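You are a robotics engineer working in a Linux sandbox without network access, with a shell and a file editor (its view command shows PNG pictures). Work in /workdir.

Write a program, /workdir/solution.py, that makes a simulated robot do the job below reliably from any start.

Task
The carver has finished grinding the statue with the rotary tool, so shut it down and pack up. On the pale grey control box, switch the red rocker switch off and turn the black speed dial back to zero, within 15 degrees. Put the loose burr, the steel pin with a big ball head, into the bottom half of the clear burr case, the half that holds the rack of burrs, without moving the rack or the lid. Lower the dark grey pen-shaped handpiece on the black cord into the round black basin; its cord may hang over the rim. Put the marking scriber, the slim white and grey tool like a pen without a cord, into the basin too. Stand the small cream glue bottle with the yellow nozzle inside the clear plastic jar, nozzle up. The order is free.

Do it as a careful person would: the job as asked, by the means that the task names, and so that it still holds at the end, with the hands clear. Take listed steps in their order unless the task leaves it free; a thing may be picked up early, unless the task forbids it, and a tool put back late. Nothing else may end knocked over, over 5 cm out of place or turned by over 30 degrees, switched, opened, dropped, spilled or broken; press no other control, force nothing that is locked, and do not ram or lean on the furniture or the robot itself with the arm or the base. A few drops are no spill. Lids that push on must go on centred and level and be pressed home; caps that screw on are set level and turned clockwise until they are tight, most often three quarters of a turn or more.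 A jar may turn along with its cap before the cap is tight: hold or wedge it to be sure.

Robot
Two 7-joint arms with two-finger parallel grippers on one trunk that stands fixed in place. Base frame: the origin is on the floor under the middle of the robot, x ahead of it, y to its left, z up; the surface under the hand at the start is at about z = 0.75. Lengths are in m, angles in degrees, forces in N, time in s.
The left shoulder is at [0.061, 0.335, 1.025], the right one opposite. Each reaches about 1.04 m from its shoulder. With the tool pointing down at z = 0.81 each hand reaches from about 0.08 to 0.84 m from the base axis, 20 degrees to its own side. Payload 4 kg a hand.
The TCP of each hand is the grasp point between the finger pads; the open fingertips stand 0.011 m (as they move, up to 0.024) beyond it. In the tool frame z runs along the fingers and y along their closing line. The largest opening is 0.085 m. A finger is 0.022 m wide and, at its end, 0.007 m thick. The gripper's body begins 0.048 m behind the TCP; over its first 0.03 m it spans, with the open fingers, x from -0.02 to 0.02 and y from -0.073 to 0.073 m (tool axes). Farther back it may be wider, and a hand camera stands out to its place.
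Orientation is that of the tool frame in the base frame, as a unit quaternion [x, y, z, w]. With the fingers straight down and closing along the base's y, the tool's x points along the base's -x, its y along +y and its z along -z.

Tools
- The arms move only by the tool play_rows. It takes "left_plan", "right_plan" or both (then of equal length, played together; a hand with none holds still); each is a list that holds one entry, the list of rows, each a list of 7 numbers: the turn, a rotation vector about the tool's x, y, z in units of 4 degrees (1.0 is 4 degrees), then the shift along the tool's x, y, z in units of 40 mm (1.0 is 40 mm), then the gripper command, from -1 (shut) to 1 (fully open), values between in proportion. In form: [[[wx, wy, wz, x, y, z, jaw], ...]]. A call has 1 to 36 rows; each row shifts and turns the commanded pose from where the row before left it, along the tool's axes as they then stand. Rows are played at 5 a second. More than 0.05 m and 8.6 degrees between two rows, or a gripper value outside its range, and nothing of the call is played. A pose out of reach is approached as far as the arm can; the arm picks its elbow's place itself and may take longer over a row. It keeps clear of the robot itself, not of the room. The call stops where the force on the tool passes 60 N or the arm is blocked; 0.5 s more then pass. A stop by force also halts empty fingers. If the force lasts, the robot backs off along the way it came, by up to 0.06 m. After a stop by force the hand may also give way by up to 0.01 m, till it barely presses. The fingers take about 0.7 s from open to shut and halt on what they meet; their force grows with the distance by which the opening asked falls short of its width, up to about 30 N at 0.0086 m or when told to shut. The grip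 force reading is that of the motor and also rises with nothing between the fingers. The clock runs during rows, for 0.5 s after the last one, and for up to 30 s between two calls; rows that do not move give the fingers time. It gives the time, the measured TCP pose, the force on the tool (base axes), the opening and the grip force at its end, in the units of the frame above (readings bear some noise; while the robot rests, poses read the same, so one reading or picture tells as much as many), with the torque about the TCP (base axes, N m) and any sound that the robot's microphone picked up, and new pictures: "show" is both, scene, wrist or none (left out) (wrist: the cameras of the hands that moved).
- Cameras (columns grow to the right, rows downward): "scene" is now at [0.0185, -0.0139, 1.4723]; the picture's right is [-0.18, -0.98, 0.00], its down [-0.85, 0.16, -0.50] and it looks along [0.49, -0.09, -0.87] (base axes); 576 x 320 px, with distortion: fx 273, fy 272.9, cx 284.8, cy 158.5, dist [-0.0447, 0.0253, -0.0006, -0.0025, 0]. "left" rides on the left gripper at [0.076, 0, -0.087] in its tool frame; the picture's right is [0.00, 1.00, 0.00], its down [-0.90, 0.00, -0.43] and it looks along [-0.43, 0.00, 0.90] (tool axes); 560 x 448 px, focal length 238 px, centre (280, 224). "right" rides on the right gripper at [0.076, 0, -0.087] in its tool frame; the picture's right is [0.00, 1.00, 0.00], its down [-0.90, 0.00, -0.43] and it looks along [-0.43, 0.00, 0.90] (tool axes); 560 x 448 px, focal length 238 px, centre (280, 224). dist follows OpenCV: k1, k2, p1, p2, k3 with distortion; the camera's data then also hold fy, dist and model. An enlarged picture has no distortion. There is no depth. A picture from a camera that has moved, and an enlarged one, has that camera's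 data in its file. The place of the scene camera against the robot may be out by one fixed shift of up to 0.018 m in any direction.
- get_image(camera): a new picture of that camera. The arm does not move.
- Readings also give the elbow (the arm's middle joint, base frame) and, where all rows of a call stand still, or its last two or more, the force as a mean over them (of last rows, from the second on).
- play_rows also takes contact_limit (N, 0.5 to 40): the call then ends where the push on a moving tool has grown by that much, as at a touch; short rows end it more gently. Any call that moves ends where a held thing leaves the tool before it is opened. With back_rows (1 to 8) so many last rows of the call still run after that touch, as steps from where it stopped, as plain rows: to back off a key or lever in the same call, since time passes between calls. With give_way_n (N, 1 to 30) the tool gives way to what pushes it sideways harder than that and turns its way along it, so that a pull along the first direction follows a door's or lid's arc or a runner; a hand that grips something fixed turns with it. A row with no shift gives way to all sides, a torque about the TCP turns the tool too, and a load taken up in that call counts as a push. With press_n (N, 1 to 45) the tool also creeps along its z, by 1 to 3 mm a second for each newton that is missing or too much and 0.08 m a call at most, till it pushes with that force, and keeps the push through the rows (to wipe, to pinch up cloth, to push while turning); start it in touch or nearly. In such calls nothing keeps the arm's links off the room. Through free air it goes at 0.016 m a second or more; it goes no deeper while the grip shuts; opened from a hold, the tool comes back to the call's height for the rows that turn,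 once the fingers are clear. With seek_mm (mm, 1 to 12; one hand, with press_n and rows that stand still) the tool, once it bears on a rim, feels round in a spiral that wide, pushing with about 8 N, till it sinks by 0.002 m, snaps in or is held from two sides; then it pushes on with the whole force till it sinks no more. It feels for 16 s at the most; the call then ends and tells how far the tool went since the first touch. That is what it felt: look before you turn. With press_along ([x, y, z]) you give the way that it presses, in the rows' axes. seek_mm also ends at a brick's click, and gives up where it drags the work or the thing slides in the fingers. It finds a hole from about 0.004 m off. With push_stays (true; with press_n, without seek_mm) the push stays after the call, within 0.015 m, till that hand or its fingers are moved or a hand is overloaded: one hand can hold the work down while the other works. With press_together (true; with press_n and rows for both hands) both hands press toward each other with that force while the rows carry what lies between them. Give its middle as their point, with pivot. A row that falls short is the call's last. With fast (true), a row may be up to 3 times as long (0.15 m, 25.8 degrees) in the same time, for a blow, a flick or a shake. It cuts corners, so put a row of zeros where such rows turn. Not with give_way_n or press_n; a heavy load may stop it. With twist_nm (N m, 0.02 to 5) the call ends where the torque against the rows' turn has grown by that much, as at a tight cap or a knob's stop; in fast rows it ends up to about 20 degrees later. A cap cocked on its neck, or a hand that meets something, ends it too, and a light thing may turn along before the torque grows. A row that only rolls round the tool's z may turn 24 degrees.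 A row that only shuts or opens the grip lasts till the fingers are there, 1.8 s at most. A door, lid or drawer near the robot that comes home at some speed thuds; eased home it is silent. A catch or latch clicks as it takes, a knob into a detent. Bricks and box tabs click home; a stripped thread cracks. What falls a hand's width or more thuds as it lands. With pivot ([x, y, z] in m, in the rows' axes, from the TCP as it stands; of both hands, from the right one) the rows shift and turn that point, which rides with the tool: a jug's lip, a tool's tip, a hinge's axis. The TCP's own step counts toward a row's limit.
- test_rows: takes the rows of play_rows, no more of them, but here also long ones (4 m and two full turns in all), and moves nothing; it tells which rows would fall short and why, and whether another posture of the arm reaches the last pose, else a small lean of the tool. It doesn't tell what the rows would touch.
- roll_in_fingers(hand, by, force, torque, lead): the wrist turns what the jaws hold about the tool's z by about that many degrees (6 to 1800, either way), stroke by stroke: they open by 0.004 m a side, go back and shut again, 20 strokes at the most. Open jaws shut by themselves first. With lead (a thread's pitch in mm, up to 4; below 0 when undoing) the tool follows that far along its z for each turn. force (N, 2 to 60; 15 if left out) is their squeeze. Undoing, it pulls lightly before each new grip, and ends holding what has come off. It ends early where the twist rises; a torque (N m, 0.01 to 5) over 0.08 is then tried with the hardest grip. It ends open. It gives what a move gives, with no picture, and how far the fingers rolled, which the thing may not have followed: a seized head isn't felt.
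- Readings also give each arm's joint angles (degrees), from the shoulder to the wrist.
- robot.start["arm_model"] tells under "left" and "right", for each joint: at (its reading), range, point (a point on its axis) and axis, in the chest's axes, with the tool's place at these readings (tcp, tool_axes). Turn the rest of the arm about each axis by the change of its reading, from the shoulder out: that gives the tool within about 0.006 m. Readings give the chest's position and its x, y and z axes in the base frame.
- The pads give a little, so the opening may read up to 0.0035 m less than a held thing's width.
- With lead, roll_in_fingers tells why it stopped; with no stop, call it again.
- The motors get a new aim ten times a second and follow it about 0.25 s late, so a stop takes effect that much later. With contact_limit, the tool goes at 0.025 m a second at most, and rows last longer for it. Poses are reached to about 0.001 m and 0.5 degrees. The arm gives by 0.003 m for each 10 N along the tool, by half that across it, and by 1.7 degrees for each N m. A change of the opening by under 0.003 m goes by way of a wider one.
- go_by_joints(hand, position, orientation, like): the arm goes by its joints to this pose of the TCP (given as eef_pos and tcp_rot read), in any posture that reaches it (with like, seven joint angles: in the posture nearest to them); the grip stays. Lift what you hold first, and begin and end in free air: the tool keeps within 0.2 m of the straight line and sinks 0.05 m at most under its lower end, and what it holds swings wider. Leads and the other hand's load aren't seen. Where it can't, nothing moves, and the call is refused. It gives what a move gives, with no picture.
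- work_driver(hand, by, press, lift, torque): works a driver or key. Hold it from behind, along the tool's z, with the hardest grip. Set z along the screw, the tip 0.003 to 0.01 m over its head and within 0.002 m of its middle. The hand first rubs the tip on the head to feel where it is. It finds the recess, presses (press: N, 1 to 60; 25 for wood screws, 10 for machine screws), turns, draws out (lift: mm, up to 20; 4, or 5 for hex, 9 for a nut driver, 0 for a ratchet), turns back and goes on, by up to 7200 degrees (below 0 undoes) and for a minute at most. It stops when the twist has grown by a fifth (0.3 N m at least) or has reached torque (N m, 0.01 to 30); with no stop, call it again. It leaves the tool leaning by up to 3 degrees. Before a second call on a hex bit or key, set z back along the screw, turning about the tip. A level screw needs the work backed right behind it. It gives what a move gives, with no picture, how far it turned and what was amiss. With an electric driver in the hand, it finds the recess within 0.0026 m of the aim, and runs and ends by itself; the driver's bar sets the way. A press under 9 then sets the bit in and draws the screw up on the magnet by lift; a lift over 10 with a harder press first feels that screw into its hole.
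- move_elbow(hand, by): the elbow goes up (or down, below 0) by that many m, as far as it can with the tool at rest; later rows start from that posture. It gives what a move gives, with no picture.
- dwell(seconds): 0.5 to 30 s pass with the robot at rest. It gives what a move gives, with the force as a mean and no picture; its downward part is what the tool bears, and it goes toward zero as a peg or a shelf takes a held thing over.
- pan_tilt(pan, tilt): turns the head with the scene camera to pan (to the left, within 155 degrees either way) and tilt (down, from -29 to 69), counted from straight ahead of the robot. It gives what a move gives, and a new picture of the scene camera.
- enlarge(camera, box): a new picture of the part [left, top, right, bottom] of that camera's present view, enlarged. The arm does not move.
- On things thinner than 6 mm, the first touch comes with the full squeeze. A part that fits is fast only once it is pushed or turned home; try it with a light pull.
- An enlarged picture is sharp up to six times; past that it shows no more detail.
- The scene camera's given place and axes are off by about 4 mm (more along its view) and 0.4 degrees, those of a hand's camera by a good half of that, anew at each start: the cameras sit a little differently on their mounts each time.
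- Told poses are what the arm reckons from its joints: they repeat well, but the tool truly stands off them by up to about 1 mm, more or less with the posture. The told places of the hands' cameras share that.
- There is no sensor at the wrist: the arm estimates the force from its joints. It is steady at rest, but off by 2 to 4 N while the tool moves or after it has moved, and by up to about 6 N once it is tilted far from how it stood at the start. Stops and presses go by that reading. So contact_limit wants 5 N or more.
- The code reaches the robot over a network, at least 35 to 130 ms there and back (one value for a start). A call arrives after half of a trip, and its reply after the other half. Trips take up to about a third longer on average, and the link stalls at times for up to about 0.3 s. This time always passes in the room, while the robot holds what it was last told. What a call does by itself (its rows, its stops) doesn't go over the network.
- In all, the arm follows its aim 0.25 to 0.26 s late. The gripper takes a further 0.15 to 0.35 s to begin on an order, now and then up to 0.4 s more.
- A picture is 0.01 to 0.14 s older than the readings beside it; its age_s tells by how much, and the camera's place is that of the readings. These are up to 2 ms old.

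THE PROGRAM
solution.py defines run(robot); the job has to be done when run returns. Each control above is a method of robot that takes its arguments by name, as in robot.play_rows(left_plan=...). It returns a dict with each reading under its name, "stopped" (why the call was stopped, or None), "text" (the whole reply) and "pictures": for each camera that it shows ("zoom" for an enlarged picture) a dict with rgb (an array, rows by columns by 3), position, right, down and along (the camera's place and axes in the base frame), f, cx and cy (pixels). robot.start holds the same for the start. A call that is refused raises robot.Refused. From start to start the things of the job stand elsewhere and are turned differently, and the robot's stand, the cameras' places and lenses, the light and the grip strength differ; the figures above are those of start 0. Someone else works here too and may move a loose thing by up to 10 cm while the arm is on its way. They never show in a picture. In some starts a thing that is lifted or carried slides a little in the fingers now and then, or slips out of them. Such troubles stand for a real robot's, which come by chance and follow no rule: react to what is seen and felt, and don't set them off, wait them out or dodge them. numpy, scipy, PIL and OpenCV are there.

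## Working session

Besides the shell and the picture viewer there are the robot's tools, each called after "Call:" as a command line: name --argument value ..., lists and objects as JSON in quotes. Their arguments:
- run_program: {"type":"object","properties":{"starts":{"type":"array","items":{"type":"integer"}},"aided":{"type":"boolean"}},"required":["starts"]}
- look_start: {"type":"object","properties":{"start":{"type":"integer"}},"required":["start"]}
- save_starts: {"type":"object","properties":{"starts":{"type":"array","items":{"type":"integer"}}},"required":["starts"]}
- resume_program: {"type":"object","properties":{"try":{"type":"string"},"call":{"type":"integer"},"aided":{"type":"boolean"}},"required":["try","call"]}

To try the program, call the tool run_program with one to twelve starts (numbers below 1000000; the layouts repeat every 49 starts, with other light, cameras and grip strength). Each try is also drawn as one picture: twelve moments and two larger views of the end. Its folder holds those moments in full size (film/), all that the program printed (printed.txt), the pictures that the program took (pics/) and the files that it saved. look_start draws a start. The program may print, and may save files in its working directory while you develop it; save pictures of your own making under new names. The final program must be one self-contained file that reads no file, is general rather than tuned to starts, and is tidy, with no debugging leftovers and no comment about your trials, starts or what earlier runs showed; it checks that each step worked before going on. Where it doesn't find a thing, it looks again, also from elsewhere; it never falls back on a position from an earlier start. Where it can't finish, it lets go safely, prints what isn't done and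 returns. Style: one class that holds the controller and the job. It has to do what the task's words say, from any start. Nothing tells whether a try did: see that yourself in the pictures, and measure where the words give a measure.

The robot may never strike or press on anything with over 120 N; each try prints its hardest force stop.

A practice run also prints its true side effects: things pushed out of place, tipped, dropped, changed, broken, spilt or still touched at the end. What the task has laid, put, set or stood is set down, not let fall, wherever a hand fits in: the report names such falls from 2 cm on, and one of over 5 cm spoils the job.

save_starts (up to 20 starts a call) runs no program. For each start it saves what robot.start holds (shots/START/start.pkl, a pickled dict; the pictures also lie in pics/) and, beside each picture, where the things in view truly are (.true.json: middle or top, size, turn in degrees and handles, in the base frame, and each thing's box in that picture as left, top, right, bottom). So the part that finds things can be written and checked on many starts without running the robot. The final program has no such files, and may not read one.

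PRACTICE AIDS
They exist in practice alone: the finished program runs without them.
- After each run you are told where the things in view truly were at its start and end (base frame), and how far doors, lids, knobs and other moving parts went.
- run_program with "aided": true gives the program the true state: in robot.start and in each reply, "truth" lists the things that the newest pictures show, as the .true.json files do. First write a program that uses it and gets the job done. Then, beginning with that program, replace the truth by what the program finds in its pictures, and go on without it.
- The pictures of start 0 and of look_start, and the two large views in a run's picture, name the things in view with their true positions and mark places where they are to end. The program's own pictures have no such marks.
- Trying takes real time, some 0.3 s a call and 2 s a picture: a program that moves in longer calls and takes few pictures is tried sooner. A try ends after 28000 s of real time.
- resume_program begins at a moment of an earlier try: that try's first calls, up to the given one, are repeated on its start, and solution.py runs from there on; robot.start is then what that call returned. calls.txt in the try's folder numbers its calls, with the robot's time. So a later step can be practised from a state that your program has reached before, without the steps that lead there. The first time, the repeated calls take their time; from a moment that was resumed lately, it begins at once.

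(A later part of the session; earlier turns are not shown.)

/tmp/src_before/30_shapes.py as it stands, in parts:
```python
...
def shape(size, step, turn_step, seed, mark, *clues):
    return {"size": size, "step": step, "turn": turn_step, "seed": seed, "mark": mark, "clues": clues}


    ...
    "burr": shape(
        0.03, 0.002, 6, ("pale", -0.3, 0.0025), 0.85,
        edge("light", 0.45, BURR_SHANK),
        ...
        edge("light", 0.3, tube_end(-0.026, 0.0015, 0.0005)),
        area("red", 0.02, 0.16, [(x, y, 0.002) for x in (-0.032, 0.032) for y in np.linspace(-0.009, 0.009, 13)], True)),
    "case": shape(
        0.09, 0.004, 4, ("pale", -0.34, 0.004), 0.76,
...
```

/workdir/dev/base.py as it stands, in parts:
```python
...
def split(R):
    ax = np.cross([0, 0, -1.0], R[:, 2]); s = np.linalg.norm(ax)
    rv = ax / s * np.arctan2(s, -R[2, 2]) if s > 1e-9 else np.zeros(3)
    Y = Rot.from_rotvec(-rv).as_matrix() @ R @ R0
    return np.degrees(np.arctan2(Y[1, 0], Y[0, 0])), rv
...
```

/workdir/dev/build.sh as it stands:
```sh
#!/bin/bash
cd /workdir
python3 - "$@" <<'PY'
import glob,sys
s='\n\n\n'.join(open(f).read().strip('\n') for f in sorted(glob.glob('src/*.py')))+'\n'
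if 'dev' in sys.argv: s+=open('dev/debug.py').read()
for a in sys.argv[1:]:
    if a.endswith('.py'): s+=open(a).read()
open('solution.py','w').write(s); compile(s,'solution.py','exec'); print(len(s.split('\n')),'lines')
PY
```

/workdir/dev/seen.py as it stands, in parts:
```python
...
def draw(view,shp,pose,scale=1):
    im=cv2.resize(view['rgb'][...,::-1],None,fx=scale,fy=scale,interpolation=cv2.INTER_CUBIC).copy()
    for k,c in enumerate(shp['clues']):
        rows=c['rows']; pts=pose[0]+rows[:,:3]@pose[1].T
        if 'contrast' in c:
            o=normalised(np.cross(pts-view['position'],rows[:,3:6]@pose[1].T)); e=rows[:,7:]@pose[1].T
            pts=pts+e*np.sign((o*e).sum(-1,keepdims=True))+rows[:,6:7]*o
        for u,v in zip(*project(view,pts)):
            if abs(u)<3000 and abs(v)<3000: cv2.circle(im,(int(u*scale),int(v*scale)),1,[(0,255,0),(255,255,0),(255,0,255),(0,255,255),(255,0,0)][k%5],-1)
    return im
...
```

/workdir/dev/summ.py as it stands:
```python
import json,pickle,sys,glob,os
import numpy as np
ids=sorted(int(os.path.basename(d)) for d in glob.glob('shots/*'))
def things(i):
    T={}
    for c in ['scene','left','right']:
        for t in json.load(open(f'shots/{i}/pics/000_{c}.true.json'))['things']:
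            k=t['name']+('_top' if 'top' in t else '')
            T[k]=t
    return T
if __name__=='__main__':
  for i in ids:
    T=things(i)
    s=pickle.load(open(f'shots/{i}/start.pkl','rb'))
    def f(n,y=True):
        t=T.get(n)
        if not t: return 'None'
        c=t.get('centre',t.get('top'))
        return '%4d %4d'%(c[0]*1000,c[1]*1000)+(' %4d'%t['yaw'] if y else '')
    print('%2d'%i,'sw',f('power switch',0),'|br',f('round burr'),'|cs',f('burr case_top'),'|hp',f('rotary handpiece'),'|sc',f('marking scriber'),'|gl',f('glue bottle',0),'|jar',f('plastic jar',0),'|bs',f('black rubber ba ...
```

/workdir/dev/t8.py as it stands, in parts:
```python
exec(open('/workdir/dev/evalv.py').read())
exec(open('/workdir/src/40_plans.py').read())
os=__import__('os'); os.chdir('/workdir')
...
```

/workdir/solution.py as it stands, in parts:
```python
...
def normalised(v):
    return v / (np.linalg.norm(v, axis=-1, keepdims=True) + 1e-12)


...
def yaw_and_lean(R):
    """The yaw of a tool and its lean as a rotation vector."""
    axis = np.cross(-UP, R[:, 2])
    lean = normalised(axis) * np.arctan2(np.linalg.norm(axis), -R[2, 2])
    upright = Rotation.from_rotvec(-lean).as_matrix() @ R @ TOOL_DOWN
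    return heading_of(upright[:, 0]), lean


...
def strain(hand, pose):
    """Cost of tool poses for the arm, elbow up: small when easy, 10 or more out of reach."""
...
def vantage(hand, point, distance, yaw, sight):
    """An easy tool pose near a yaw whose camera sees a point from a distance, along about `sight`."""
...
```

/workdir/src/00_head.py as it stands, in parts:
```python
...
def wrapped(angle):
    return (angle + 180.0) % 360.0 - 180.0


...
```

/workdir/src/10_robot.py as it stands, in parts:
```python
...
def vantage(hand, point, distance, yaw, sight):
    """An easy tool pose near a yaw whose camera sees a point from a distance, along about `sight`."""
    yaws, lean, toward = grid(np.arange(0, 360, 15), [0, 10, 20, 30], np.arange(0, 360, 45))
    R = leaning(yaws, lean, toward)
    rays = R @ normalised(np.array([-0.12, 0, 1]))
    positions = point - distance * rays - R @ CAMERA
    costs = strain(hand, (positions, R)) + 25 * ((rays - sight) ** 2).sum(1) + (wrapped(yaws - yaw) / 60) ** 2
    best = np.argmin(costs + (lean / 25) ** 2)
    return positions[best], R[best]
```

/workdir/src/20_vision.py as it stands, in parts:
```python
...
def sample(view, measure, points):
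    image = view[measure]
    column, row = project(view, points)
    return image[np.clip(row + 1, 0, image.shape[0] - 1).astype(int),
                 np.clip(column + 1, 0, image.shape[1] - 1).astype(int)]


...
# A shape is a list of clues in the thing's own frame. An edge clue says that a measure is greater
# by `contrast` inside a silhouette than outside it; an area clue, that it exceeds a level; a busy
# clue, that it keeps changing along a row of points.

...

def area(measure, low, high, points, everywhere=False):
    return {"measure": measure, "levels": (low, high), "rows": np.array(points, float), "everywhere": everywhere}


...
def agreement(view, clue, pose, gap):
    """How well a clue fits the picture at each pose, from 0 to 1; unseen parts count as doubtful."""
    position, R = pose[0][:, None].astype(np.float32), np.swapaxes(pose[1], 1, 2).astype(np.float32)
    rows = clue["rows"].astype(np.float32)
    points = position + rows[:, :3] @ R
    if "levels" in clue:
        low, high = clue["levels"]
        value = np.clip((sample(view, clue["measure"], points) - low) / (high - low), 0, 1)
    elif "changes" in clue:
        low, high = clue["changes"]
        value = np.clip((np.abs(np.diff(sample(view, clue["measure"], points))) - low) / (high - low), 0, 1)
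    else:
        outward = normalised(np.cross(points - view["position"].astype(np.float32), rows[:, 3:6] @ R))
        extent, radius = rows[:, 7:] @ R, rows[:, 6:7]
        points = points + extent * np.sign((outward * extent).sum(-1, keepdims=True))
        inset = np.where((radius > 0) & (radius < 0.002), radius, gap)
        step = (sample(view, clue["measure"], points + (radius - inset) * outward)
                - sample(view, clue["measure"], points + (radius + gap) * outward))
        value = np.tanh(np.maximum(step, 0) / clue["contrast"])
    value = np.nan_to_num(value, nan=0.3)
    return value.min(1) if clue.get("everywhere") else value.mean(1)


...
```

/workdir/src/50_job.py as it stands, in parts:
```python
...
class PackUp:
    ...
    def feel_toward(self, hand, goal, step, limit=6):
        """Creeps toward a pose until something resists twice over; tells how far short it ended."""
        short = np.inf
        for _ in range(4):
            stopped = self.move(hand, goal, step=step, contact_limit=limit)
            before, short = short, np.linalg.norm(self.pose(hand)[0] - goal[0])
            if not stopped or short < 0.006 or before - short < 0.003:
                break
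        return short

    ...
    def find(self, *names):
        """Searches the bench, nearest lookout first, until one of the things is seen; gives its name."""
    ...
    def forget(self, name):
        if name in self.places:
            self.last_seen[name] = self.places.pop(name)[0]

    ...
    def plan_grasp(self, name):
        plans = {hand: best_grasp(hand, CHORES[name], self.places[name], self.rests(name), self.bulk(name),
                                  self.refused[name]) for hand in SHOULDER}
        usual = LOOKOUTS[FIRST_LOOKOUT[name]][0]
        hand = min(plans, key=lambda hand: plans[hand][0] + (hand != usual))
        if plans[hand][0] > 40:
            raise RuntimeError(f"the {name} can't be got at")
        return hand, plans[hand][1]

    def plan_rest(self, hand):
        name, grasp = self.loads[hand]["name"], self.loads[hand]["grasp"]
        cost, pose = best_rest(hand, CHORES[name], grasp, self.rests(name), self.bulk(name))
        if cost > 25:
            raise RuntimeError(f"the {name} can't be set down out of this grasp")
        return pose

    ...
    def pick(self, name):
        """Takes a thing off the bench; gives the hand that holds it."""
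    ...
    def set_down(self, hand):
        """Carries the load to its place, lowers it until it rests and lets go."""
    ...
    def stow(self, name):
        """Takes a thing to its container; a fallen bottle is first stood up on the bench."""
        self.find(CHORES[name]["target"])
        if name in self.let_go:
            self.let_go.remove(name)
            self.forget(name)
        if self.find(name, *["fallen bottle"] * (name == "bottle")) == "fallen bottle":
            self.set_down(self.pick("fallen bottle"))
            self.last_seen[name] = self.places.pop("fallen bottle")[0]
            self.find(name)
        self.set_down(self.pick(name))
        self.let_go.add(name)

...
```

```bash
cd /workdir && python3 - <<'EOF'
p='src/50_job.py'; s=open(p).read()
s=s.replace("if not stopped or short < 0.006 or before - short < 0.003:","if not stopped or short < 0.002 or before - short < 0.002:")
old=s[s.index('        if self.find(name, *["fallen bottle"]'):s.index('        self.set_down(self.pick(name))')]
new='''        if name == "bottle" and self.find(name, "fallen bottle") != name:
            self.set_down(self.pick("fallen bottle"))
            self.last_seen[name] = self.places["fallen bottle"][0]
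        self.forget("fallen bottle")
        self.find(name)
'''
s=s.replace(old,new)
open(p,'w').write(s)
p='src/10_robot.py'; s=open(p).read()
s=s.replace("(wrapped(yaws - yaw) / 60) ** 2","(wrapped(yaws - yaw) / 120) ** 2")
open(p,'w').write(s)
EOF
dev/build.sh dev; sleep 500; cat view/ev1.txt
```

```text
1210 lines
burr 307 pictures; true 36 [0.95 0.95 0.95 0.96 0.96 0.96 0.96 0.97 0.97 0.97 0.97 0.97] median 0.98 | false [0.9  0.9  0.89 0.89 0.89 0.89 0.88 0.88]
  T1#A 0.95 [0.89 0.94 0.92 0.97 1.  ] [-1.2  1.3]
  T94#14 0.95 [0.93 0.94 0.96 0.9  1.  ] [ 0.2 -0.7]
  T61#14 0.95 [0.89 0.94 0.93 0.97 1.  ] [6.2 2.1]
  T61#76 0.96 [0.92 0.97 0.94 0.94 1.  ] [-0.4  0.4]
  T81#14 0.96 [0.94 0.97 0.93 0.96 1.  ] [-1.4 -2.4]
  T4#A 0.96 [0.95 0.96 0.92 0.97 1.  ] [-0.4  0.6]
  F45#D 0.90 [0.93 0.94 0.91 0.99 0.75]
  F58#137 0.90 [0.95 0.89 0.81 0.96 0.88]
  F7#D 0.89 [0.94 0.95 0.83 0.89 0.85]
  F58#9 0.89 [0.94 0.94 0.86 0.88 0.84]
handpiece 307 pictures; true 33 [0.78 0.8  0.8  0.8  0.8  0.81 0.81 0.81 0.81 0.82 0.83 0.83] median 0.84 | false [0.64 0.58 0.58 0.57 0.56 0.56 0.54 0.54]
  T62#9 0.78 [0.88 0.94 0.57 0.81] [0.1 0.2]
  T61#121 0.80 [0.89 0.92 0.62 0.81] [0.5 0.6]
  T27#D 0.80 [0.85 0.94 0.63 0.8 ] [-4.   0.1]
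  T61#116 0.80 [0.88 0.92 0.62 0.81] [ 0.7 -0. ]
  T58#132 0.80 [0.84 0.9  0.75 0.73] [ 1.  -0.8]
  T61#9 0.81 [0.9  0.91 0.62 0.82] [1.5 1. ]
  F89#18 0.64 [0.33 0.85 0.82 0.73]
  F81#101 0.58 [0.74 0.75 0.69 0.3 ]
  F7#D 0.58 [0.64 0.75 0.78 0.29]
  F40#B 0.57 [0.28 0.87 0.72 0.6 ]
```

```bash
cd /workdir; cat view/ev1.txt | tail -n +22; pgrep -f ev.py | wc -l; wc -l solution.py; grep -n "def see_to\|def vantage\|def litter" solution.py
```

```text
  F40#B 0.57 [0.28 0.87 0.72 0.6 ]
case 307 pictures; true 76 [0.   0.   0.   0.   0.   0.   0.55 0.57 0.58 0.6  0.62 0.64] median 0.84 | false [0.92 0.88 0.78 0.77 0.75 0.75 0.74 0.74]
  T27#hburr 0.00 [0.23 0.23 0.46 0.46] [0. 0.]
  T58#65 0.00 [0.37 0.2  0.55 0.89] [0. 0.]
  T58#74 0.00 [0.23 0.27 0.57 0.11] [0. 0.]
  T61#103 0.00 [0.33 0.3  0.41 0.79] [0. 0.]
  T94#64 0.00 [0.24 0.21 0.48 1.  ] [0. 0.]
  T94#156 0.00 [0.13 0.3  0.3  0.5 ] [0. 0.]
  F94#90 0.92 [0.97 0.86 0.87 0.99]
  F94#122 0.88 [0.65 0.94 1.   1.  ]
  F61#111 0.78 [0.98 0.6  0.65 0.95]
  F94#100 0.77 [0.67 0.53 1.   1.  ]
control box 307 pictures; true 0 [] median None | false [0.93 0.93 0.92 0.92 0.92 0.92 0.91 0.91]
  F58#100 0.93 [0.93 0.9  0.96]
  F89#18 0.93 [0.93 0.87 0.98]
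  F45#B 0.92 [0.92 0.91 0.93]
  F89#24 0.92 [0.93 0.89 0.95]
basin 307 pictures; true 95 [0.   0.   0.   0.   0.   0.   0.45 0.49 0.5  0.51 0.51 0.52] median 0.7 | false [0.46 0.45 0.45 0.45 0.44 0.44 0.44 0.44]
  T1#hglue 0.00 [0.53 0.36 0.43] [0. 0.]
  T45#hcase 0.00 [0.67 0.5  0.28] [0. 0.]
  T58#72 0.00 [0.83 0.68 0.45] [0. 0.]
  T58#74 0.00 [0.83 0.64 0.42] [0. 0.]
  T58#76 0.00 [0.87 0.7  0.41] [0. 0.]
  T61#92 0.00 [0.53 0.46 0.45] [0. 0.]
  F89#18 0.46 [0.88 0.3  0.37]
  F62#18 0.45 [0.71 0.35 0.37]
  F7#A 0.45 [0.88 0.35 0.29]
  F27#A 0.45 [0.88 0.37 0.27]
scriber 307 pictures; true 67 [0.54 0.56 0.6  0.64 0.67 0.7  0.74 0.77 0.81 0.82 0.84 0.86] median 0.92 | false [0.62 0.61 0.6  0.6  0.59 0.59 0.59 0.58]
  T45#hbasin 0.54 [0.49 0.53 0.65 0.5 ] [0.5 0. ]
  T40#hbasin 0.56 [0.87 0.32 0.59 0.59] [-2.1  2.6]
  T1#hbasin 0.60 [0.89 0.41 0.53 0.66] [2.1 5.2]
  T27#hbasin 0.64 [0.9  0.42 0.65 0.69] [-1.   5.4]
  T18#hglue 0.67 [0.99 0.79 0.3  0.88] [ 1.7 -0.1]
  T4#hbasin 0.70 [0.96 0.51 0.74 0.67] [1.8 2. ]
  F94#167 0.62 [0.48 0.45 0.74 0.88]
  F61#18 0.61 [0.55 0.39 0.87 0.72]
  F58#134 0.60 [0.48 0.5  0.75 0.72]
  F94#90 0.60 [0.55 0.52 0.6  0.72]
jar 307 pictures; true 103 [0 0 0 0 0 0 0 0 0 0 0 0] median 0.83 | false [0.56 0.54 0.54 0.53 0.53 0.52 0.52 0.52]
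  T1#hbasin 0.00 [0.31 0.46 0.44] [0. 0.]
  T18#hbasin 0.00 [0.5  0.48 0.51] [0. 0.]
  T2#hbasin 0.00 [0.41 0.42 0.46] [0. 0.]
  T27#hbasin 0.00 [0.51 0.52 0.52] [0. 0.]
  T4#hbasin 0.00 [0.34 0.33 0.33] [0. 0.]
  T40#hbasin 0.00 [0.29 0.32 0.3 ] [0. 0.]
  F45#D 0.56 [0.65 0.44 0.61]
  F49#121 0.54 [0.58 0.58 0.48]
  F2#D 0.54 [0.54 0.6  0.48]
  F61#121 0.53 [0.61 0.42 0.56]
bottle 307 pictures; true 72 [0.   0.   0.   0.   0.   0.   0.   0.   0.   0.   0.54 0.57] median 0.79 | false [0.67 0.66 0.64 0.62 0.62 0.54 0.54 0.52]
  T27#hscr 0.00 [1.   0.66 0.5 ] [0. 0.]
  T40#hscr 0.00 [0.89 0.25 0.46] [0. 0.]
  T45#hscr 0.00 [0.3  0.53 0.18] [0. 0.]
  T50#91 0.00 [0.3  0.33 0.47] [0. 0.]
  T61#96 0.00 [0.3  0.3  0.47] [0. 0.]
  T89#96 0.00 [0.78 0.65 0.54] [0. 0.]
  F61#134 0.67 [1.   0.71 0.43]
  F81#119 0.66 [1.   0.72 0.39]
  F50#129 0.64 [1.   0.71 0.36]
  F49#134 0.62 [0.95 0.7  0.35]
0
1209 solution.py
177:def vantage(hand, point, distance, yaw, sight):
393:def litter(view, pose, low, high, width):
1125:    def see_to(self, is_done, do):
1196:def litter(*a):
```

View /workdir/view/burr.png

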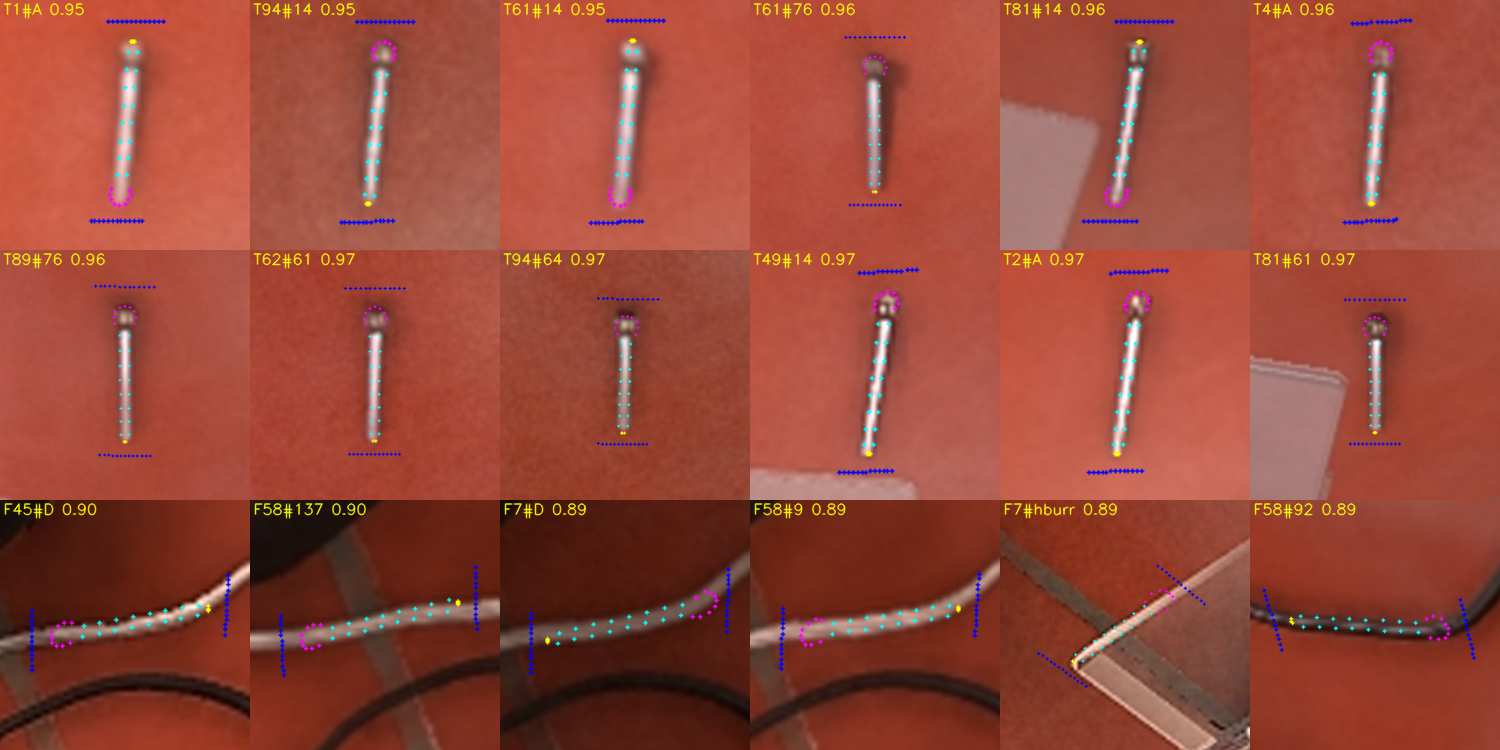

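```bash
cd /workdir && python3 - <<'EOF'
p='src/20_vision.py'; s=open(p).read()
s=s.replace('''def area(measure, low, high, points, everywhere=False):
    return {"measure": measure, "levels": (low, high), "rows": np.array(points, float), "everywhere": everywhere}
''','''def area(measure, low, high, points):
    return {"measure": measure, "levels": (low, high), "rows": np.array(points, float)}


def lone(measure, contrast, points, fence):
    return {"measure": measure, "contrast": contrast, "rows": np.array(points + fence, float), "inside": len(points)}
''')
s=s.replace('''    value = np.nan_to_num(value, nan=0.3)
    return value.min(1) if clue.get("everywhere") else value.mean(1)
''','''    return np.nan_to_num(value, nan=0.3).mean(1)
''')
s=s.replace('''    else:
        outward = normalised''','''    elif "inside" in clue:
        inside, fence = np.split(sample(view, clue["measure"], points), [clue["inside"]], 1)
        value = np.tanh(np.maximum(inside - fence.max(1, keepdims=True), 0) / clue["contrast"])
    else:
        outward = normalised''')
s=s.replace('''that it exceeds a level; a busy
# clue, that it keeps changing along a row of points.''','''that it exceeds a level; a lone
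# clue, that it is greater at some points than anywhere on a fence; a busy clue, that it keeps
# changing along a row of points.''')
open(p,'w').write(s)
p='src/30_shapes.py'; s=open(p).read()
s=s.replace('''        area("red", 0.02, 0.16, [(x, y, 0.002) for x in (-0.032, 0.032) for y in np.linspace(-0.009, 0.009, 13)], True)),
''','''        lone("light", 0.3, [(x, 0, 0.0025) for x in (-0.018, -0.008, 0.002, 0.012)],
             [(x, y, 0.002) for x in (-0.032, 0.032) for y in np.linspace(-0.009, 0.009, 13)])),
''')
open(p,'w').write(s)
for p in ('dev/seen.py','dev/evalv.py'):
    s=open(p).read(); s=s.replace("if 'contrast' in c:","if rows.shape[1]>3:"); open(p,'w').write(s)
EOF
cd dev; python3 ev.py burr
```

```text
Still running in the background as job /tmp/bash_jobs.1000/de1eaa161050 (pid 3679).
```

View /workdir/view/case.png

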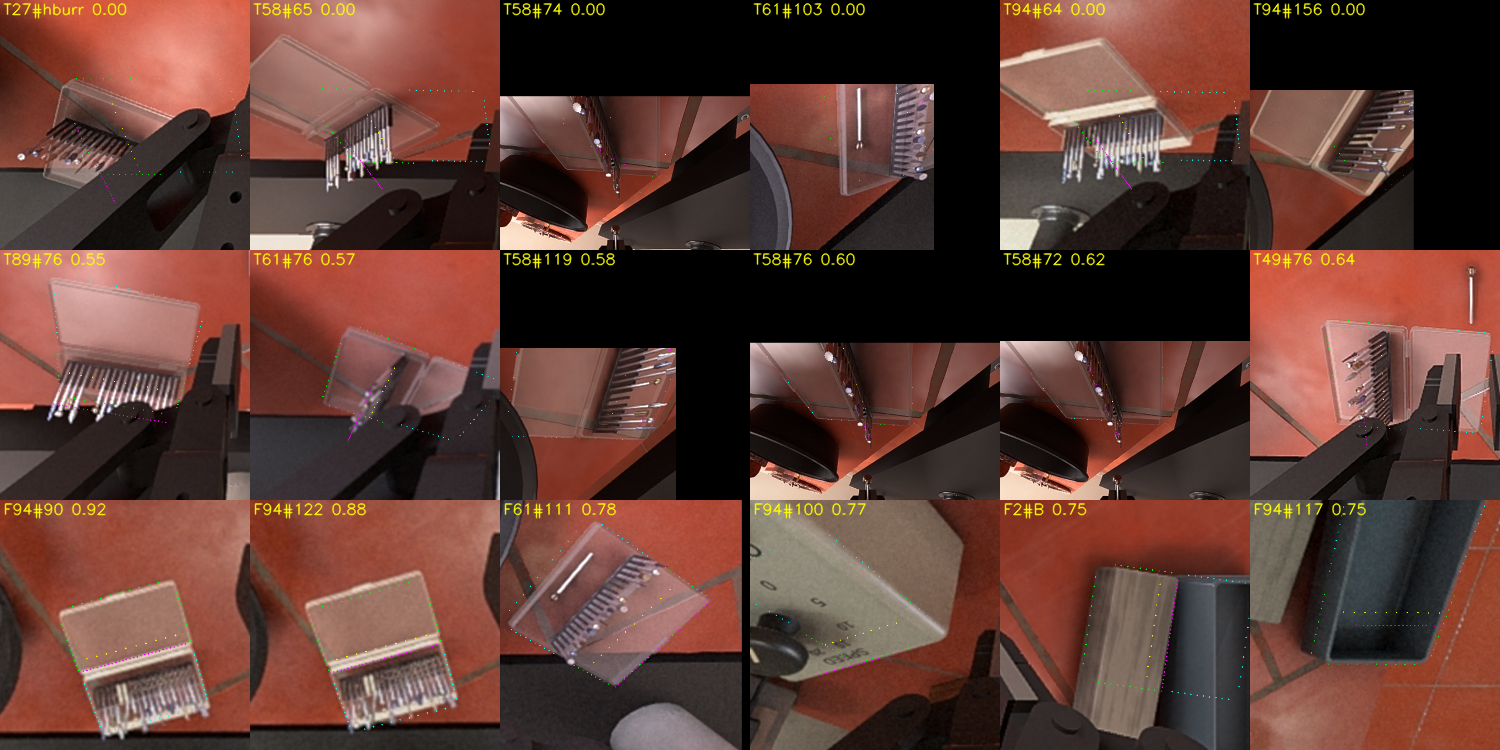

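```bash
cat /tmp/bash_jobs.1000/de1eaa161050/stdout; cd /workdir/dev; sed -i "s/^exec(open('\/workdir\/src\/40_plans.py').read())/exec(open('\/workdir\/src\/40_plans.py').read())/" t8.py; timeout 550 python3 t8.py burr | awk '$4>2.5' | cut -c1-190
```

```text
burr 307 pictures; true 36 [0.93 0.94 0.94 0.95 0.96 0.96 0.96 0.96 0.96 0.97 0.97 0.97] median 0.98 | false [0.89 0.86 0.86 0.85 0.85 0.85 0.85 0.85]
  T1#A 0.93 [0.89 0.94 0.92 0.97 0.94] [-1.2  1.3]
  T61#14 0.94 [0.9  0.95 0.9  0.95 0.98] [4.7 2. ]
  T94#14 0.94 [0.93 0.94 0.96 0.9  0.98] [ 0.2 -0.7]
  T61#76 0.95 [0.92 0.97 0.94 0.94 0.98] [-0.4  0.4]
  T81#14 0.96 [0.94 0.96 0.97 0.91 0.98] [-1.4 -2.4]
  T89#76 0.96 [0.95 0.98 0.94 0.94 0.99] [-1.1  0.4]
  F49#71 0.89 [0.96 0.88 0.87 1.   0.74]
  F61#9 0.86 [0.76 0.76 0.89 0.93 0.97]
  F45#D 0.86 [0.81 0.78 0.85 0.99 0.86]
  F94#9 0.85 [0.96 0.91 0.83 0.91 0.67]
2 2.0s r 2.6 pick y180 l12 s0.0 c52 rest y-98 l22 s0.1 c3 at [18 23 17] | l 13.7 pick y180 l24 s11.5 c41 rest y81 l28 s0.0 c4 at [ 1 19 17]
9 1.6s r 3.0 pick y180 l24 s0.0 c85 rest y119 l50 s0.0 c3 at [ 1 19 17] | l 2.5 pick y180 l24 s0.2 c49 rest y126 l28 s0.0 c4 at [ 1 19 17]
11 1.8s r 3.0 pick y180 l24 s0.0 c56 rest y113 l50 s0.0 c4 at [-17  19  17] | l 2.2 pick y180 l12 s0.3 c41 rest y123 l26 s0.0 c4 at [ 1 19 14]
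13 4.6s r 2.6 pick y180 l12 s0.0 c70 rest y24 l34 s0.2 c5 at [-18  19  17] | l 3.7 pick y180 l12 s0.3 c57 rest y-174 l18 s1.2 c4 at [-19  23  17]
16 1.8s r 2.6 pick y180 l24 s0.0 c41 rest y137 l43 s0.0 c4 at [-18  15  17] | l 1.4 pick y180 l0 s0.1 c39 rest y146 l26 s0.0 c4 at [ 0 19 17]
17 1.2s r 3.0 pick y180 l24 s0.0 c92 rest y-69 l40 s0.2 c3 at [18 19 17] | l 13.7 pick y180 l24 s11.5 c68 rest y96 l28 s0.0 c4 at [ 1 19 17]
21 1.2s r 3.0 pick y180 l24 s0.0 c63 rest y-62 l50 s0.0 c3 at [-1 19 17] | l 2.2 pick y180 l12 s0.3 c51 rest y108 l26 s0.0 c4 at [ 1 19 14]
32 0.2s r 7.4 pick y180 l24 s0.0 c2 rest y167 l22 s0.0 c3 at [ 1 26 13] | l 20.2 pick y0 l24 s11.6 c1 rest y166 l28 s0.0 c4 at [ 1 16 16]
33 2.5s r 3.0 pick y180 l12 s0.0 c74 rest y-62 l30 s0.1 c1 at [17 23 17] | l 1.4 pick y180 l0 s0.1 c72 rest y122 l26 s0.0 c4 at [ 0 19 17]
37 1.7s r 3.1 pick y180 l24 s0.0 c17 rest y89 l50 s0.0 c4 at [-17  19  17] | l 14.5 pick y180 l12 s13.0 c6 rest y99 l26 s0.0 c5 at [ 1 19 17]
38 1.6s r 3.1 pick y180 l24 s0.0 c45 rest y-60 l50 s0.1 c4 at [17 19 17] | l 2.2 pick y180 l12 s0.3 c34 rest y110 l26 s0.0 c4 at [ 1 19 14]
39 1.8s r 3.1 pick y180 l24 s0.0 c26 rest y-65 l50 s0.1 c4 at [17 19 17] | l 2.2 pick y180 l12 s0.3 c16 rest y105 l26 s0.0 c4 at [ 1 19 14]
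45 1.4s r 3.0 pick y180 l24 s0.0 c83 rest y-60 l40 s0.2 c3 at [18 19 17] | l 2.2 pick y180 l12 s0.3 c71 rest y108 l26 s0.0 c4 at [ 1 19 14]
46 2.0s r 2.9 pick y180 l24 s0.0 c110 rest y-55 l40 s0.1 c3 at [18 19 17] | l 13.0 pick y180 l24 s10.7 c81 rest y110 l28 s0.0 c4 at [ 1 19 17]
```

```bash
cd /workdir && sed -i 's/0.03, 0.002, 6, ("pale", -0.3, 0.0025), 0.85,/0.03, 0.002, 6, ("pale", -0.3, 0.0025), 0.89,/' src/30_shapes.py && sed -i 's/if plans\[hand\]\[0\] > 40:/if plans[hand][0] > 20:/; s/if cost > 25:/if cost > 20:/' src/50_job.py && dev/build.sh dev && python3 -c "
import solution as s, numpy as np
for h,p in [('right',(0.25,-0.19,0.75)),('left',(0.776,0.331,0.75)),('left',(0.34,-0.01,0.75)),('left',(0.22,0.3,0.75))]:
    P,R=s.vantage(h,np.array(p),0.25,180,-s.UP); print(np.round(P,3), np.round(s.yaw_and_lean(R)[0]), np.round(np.degrees(s.yaw_and_lean(R)[1])), s.strain(h,(P,R)))
P,R=s.vantage('right',np.array((0.25,-0.19,0.75)),0.25,180,s.normalised(np.array([0.35,0,-1]))); print(np.round(P,3), np.round(s.yaw_and_lean(R)[0]), np.round(np.degrees(s.yaw_and_lean(R)[1])), s.strain('right',(P,R)))
"; rm -f log.txt
```

```text
1218 lines
[ 0.205 -0.202  0.911] -165.0 [ 0. -0.  0.] 0.010747316694400148
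[0.702 0.331 0.901] 180.0 [  0. -10.   0.] 2.5269238079705765e-06
[ 0.266 -0.01   0.901] 180.0 [  0. -10.   0.] 0.07931052423819059
[0.197 0.233 0.902] -120.0 [10. -0.  0.] 0.25577272638983606
[ 0.254 -0.223  0.914] -45.0 [  0. -10.   0.] 0.22222236863646477
```

```bash
cd /workdir && sed -i 's/best = np.argmin(costs + (lean \/ 25) \*\* 2)/best = np.argmin(costs + (lean \/ 16) ** 2)/' src/10_robot.py && dev/build.sh dev
```

```text
1218 lines
```

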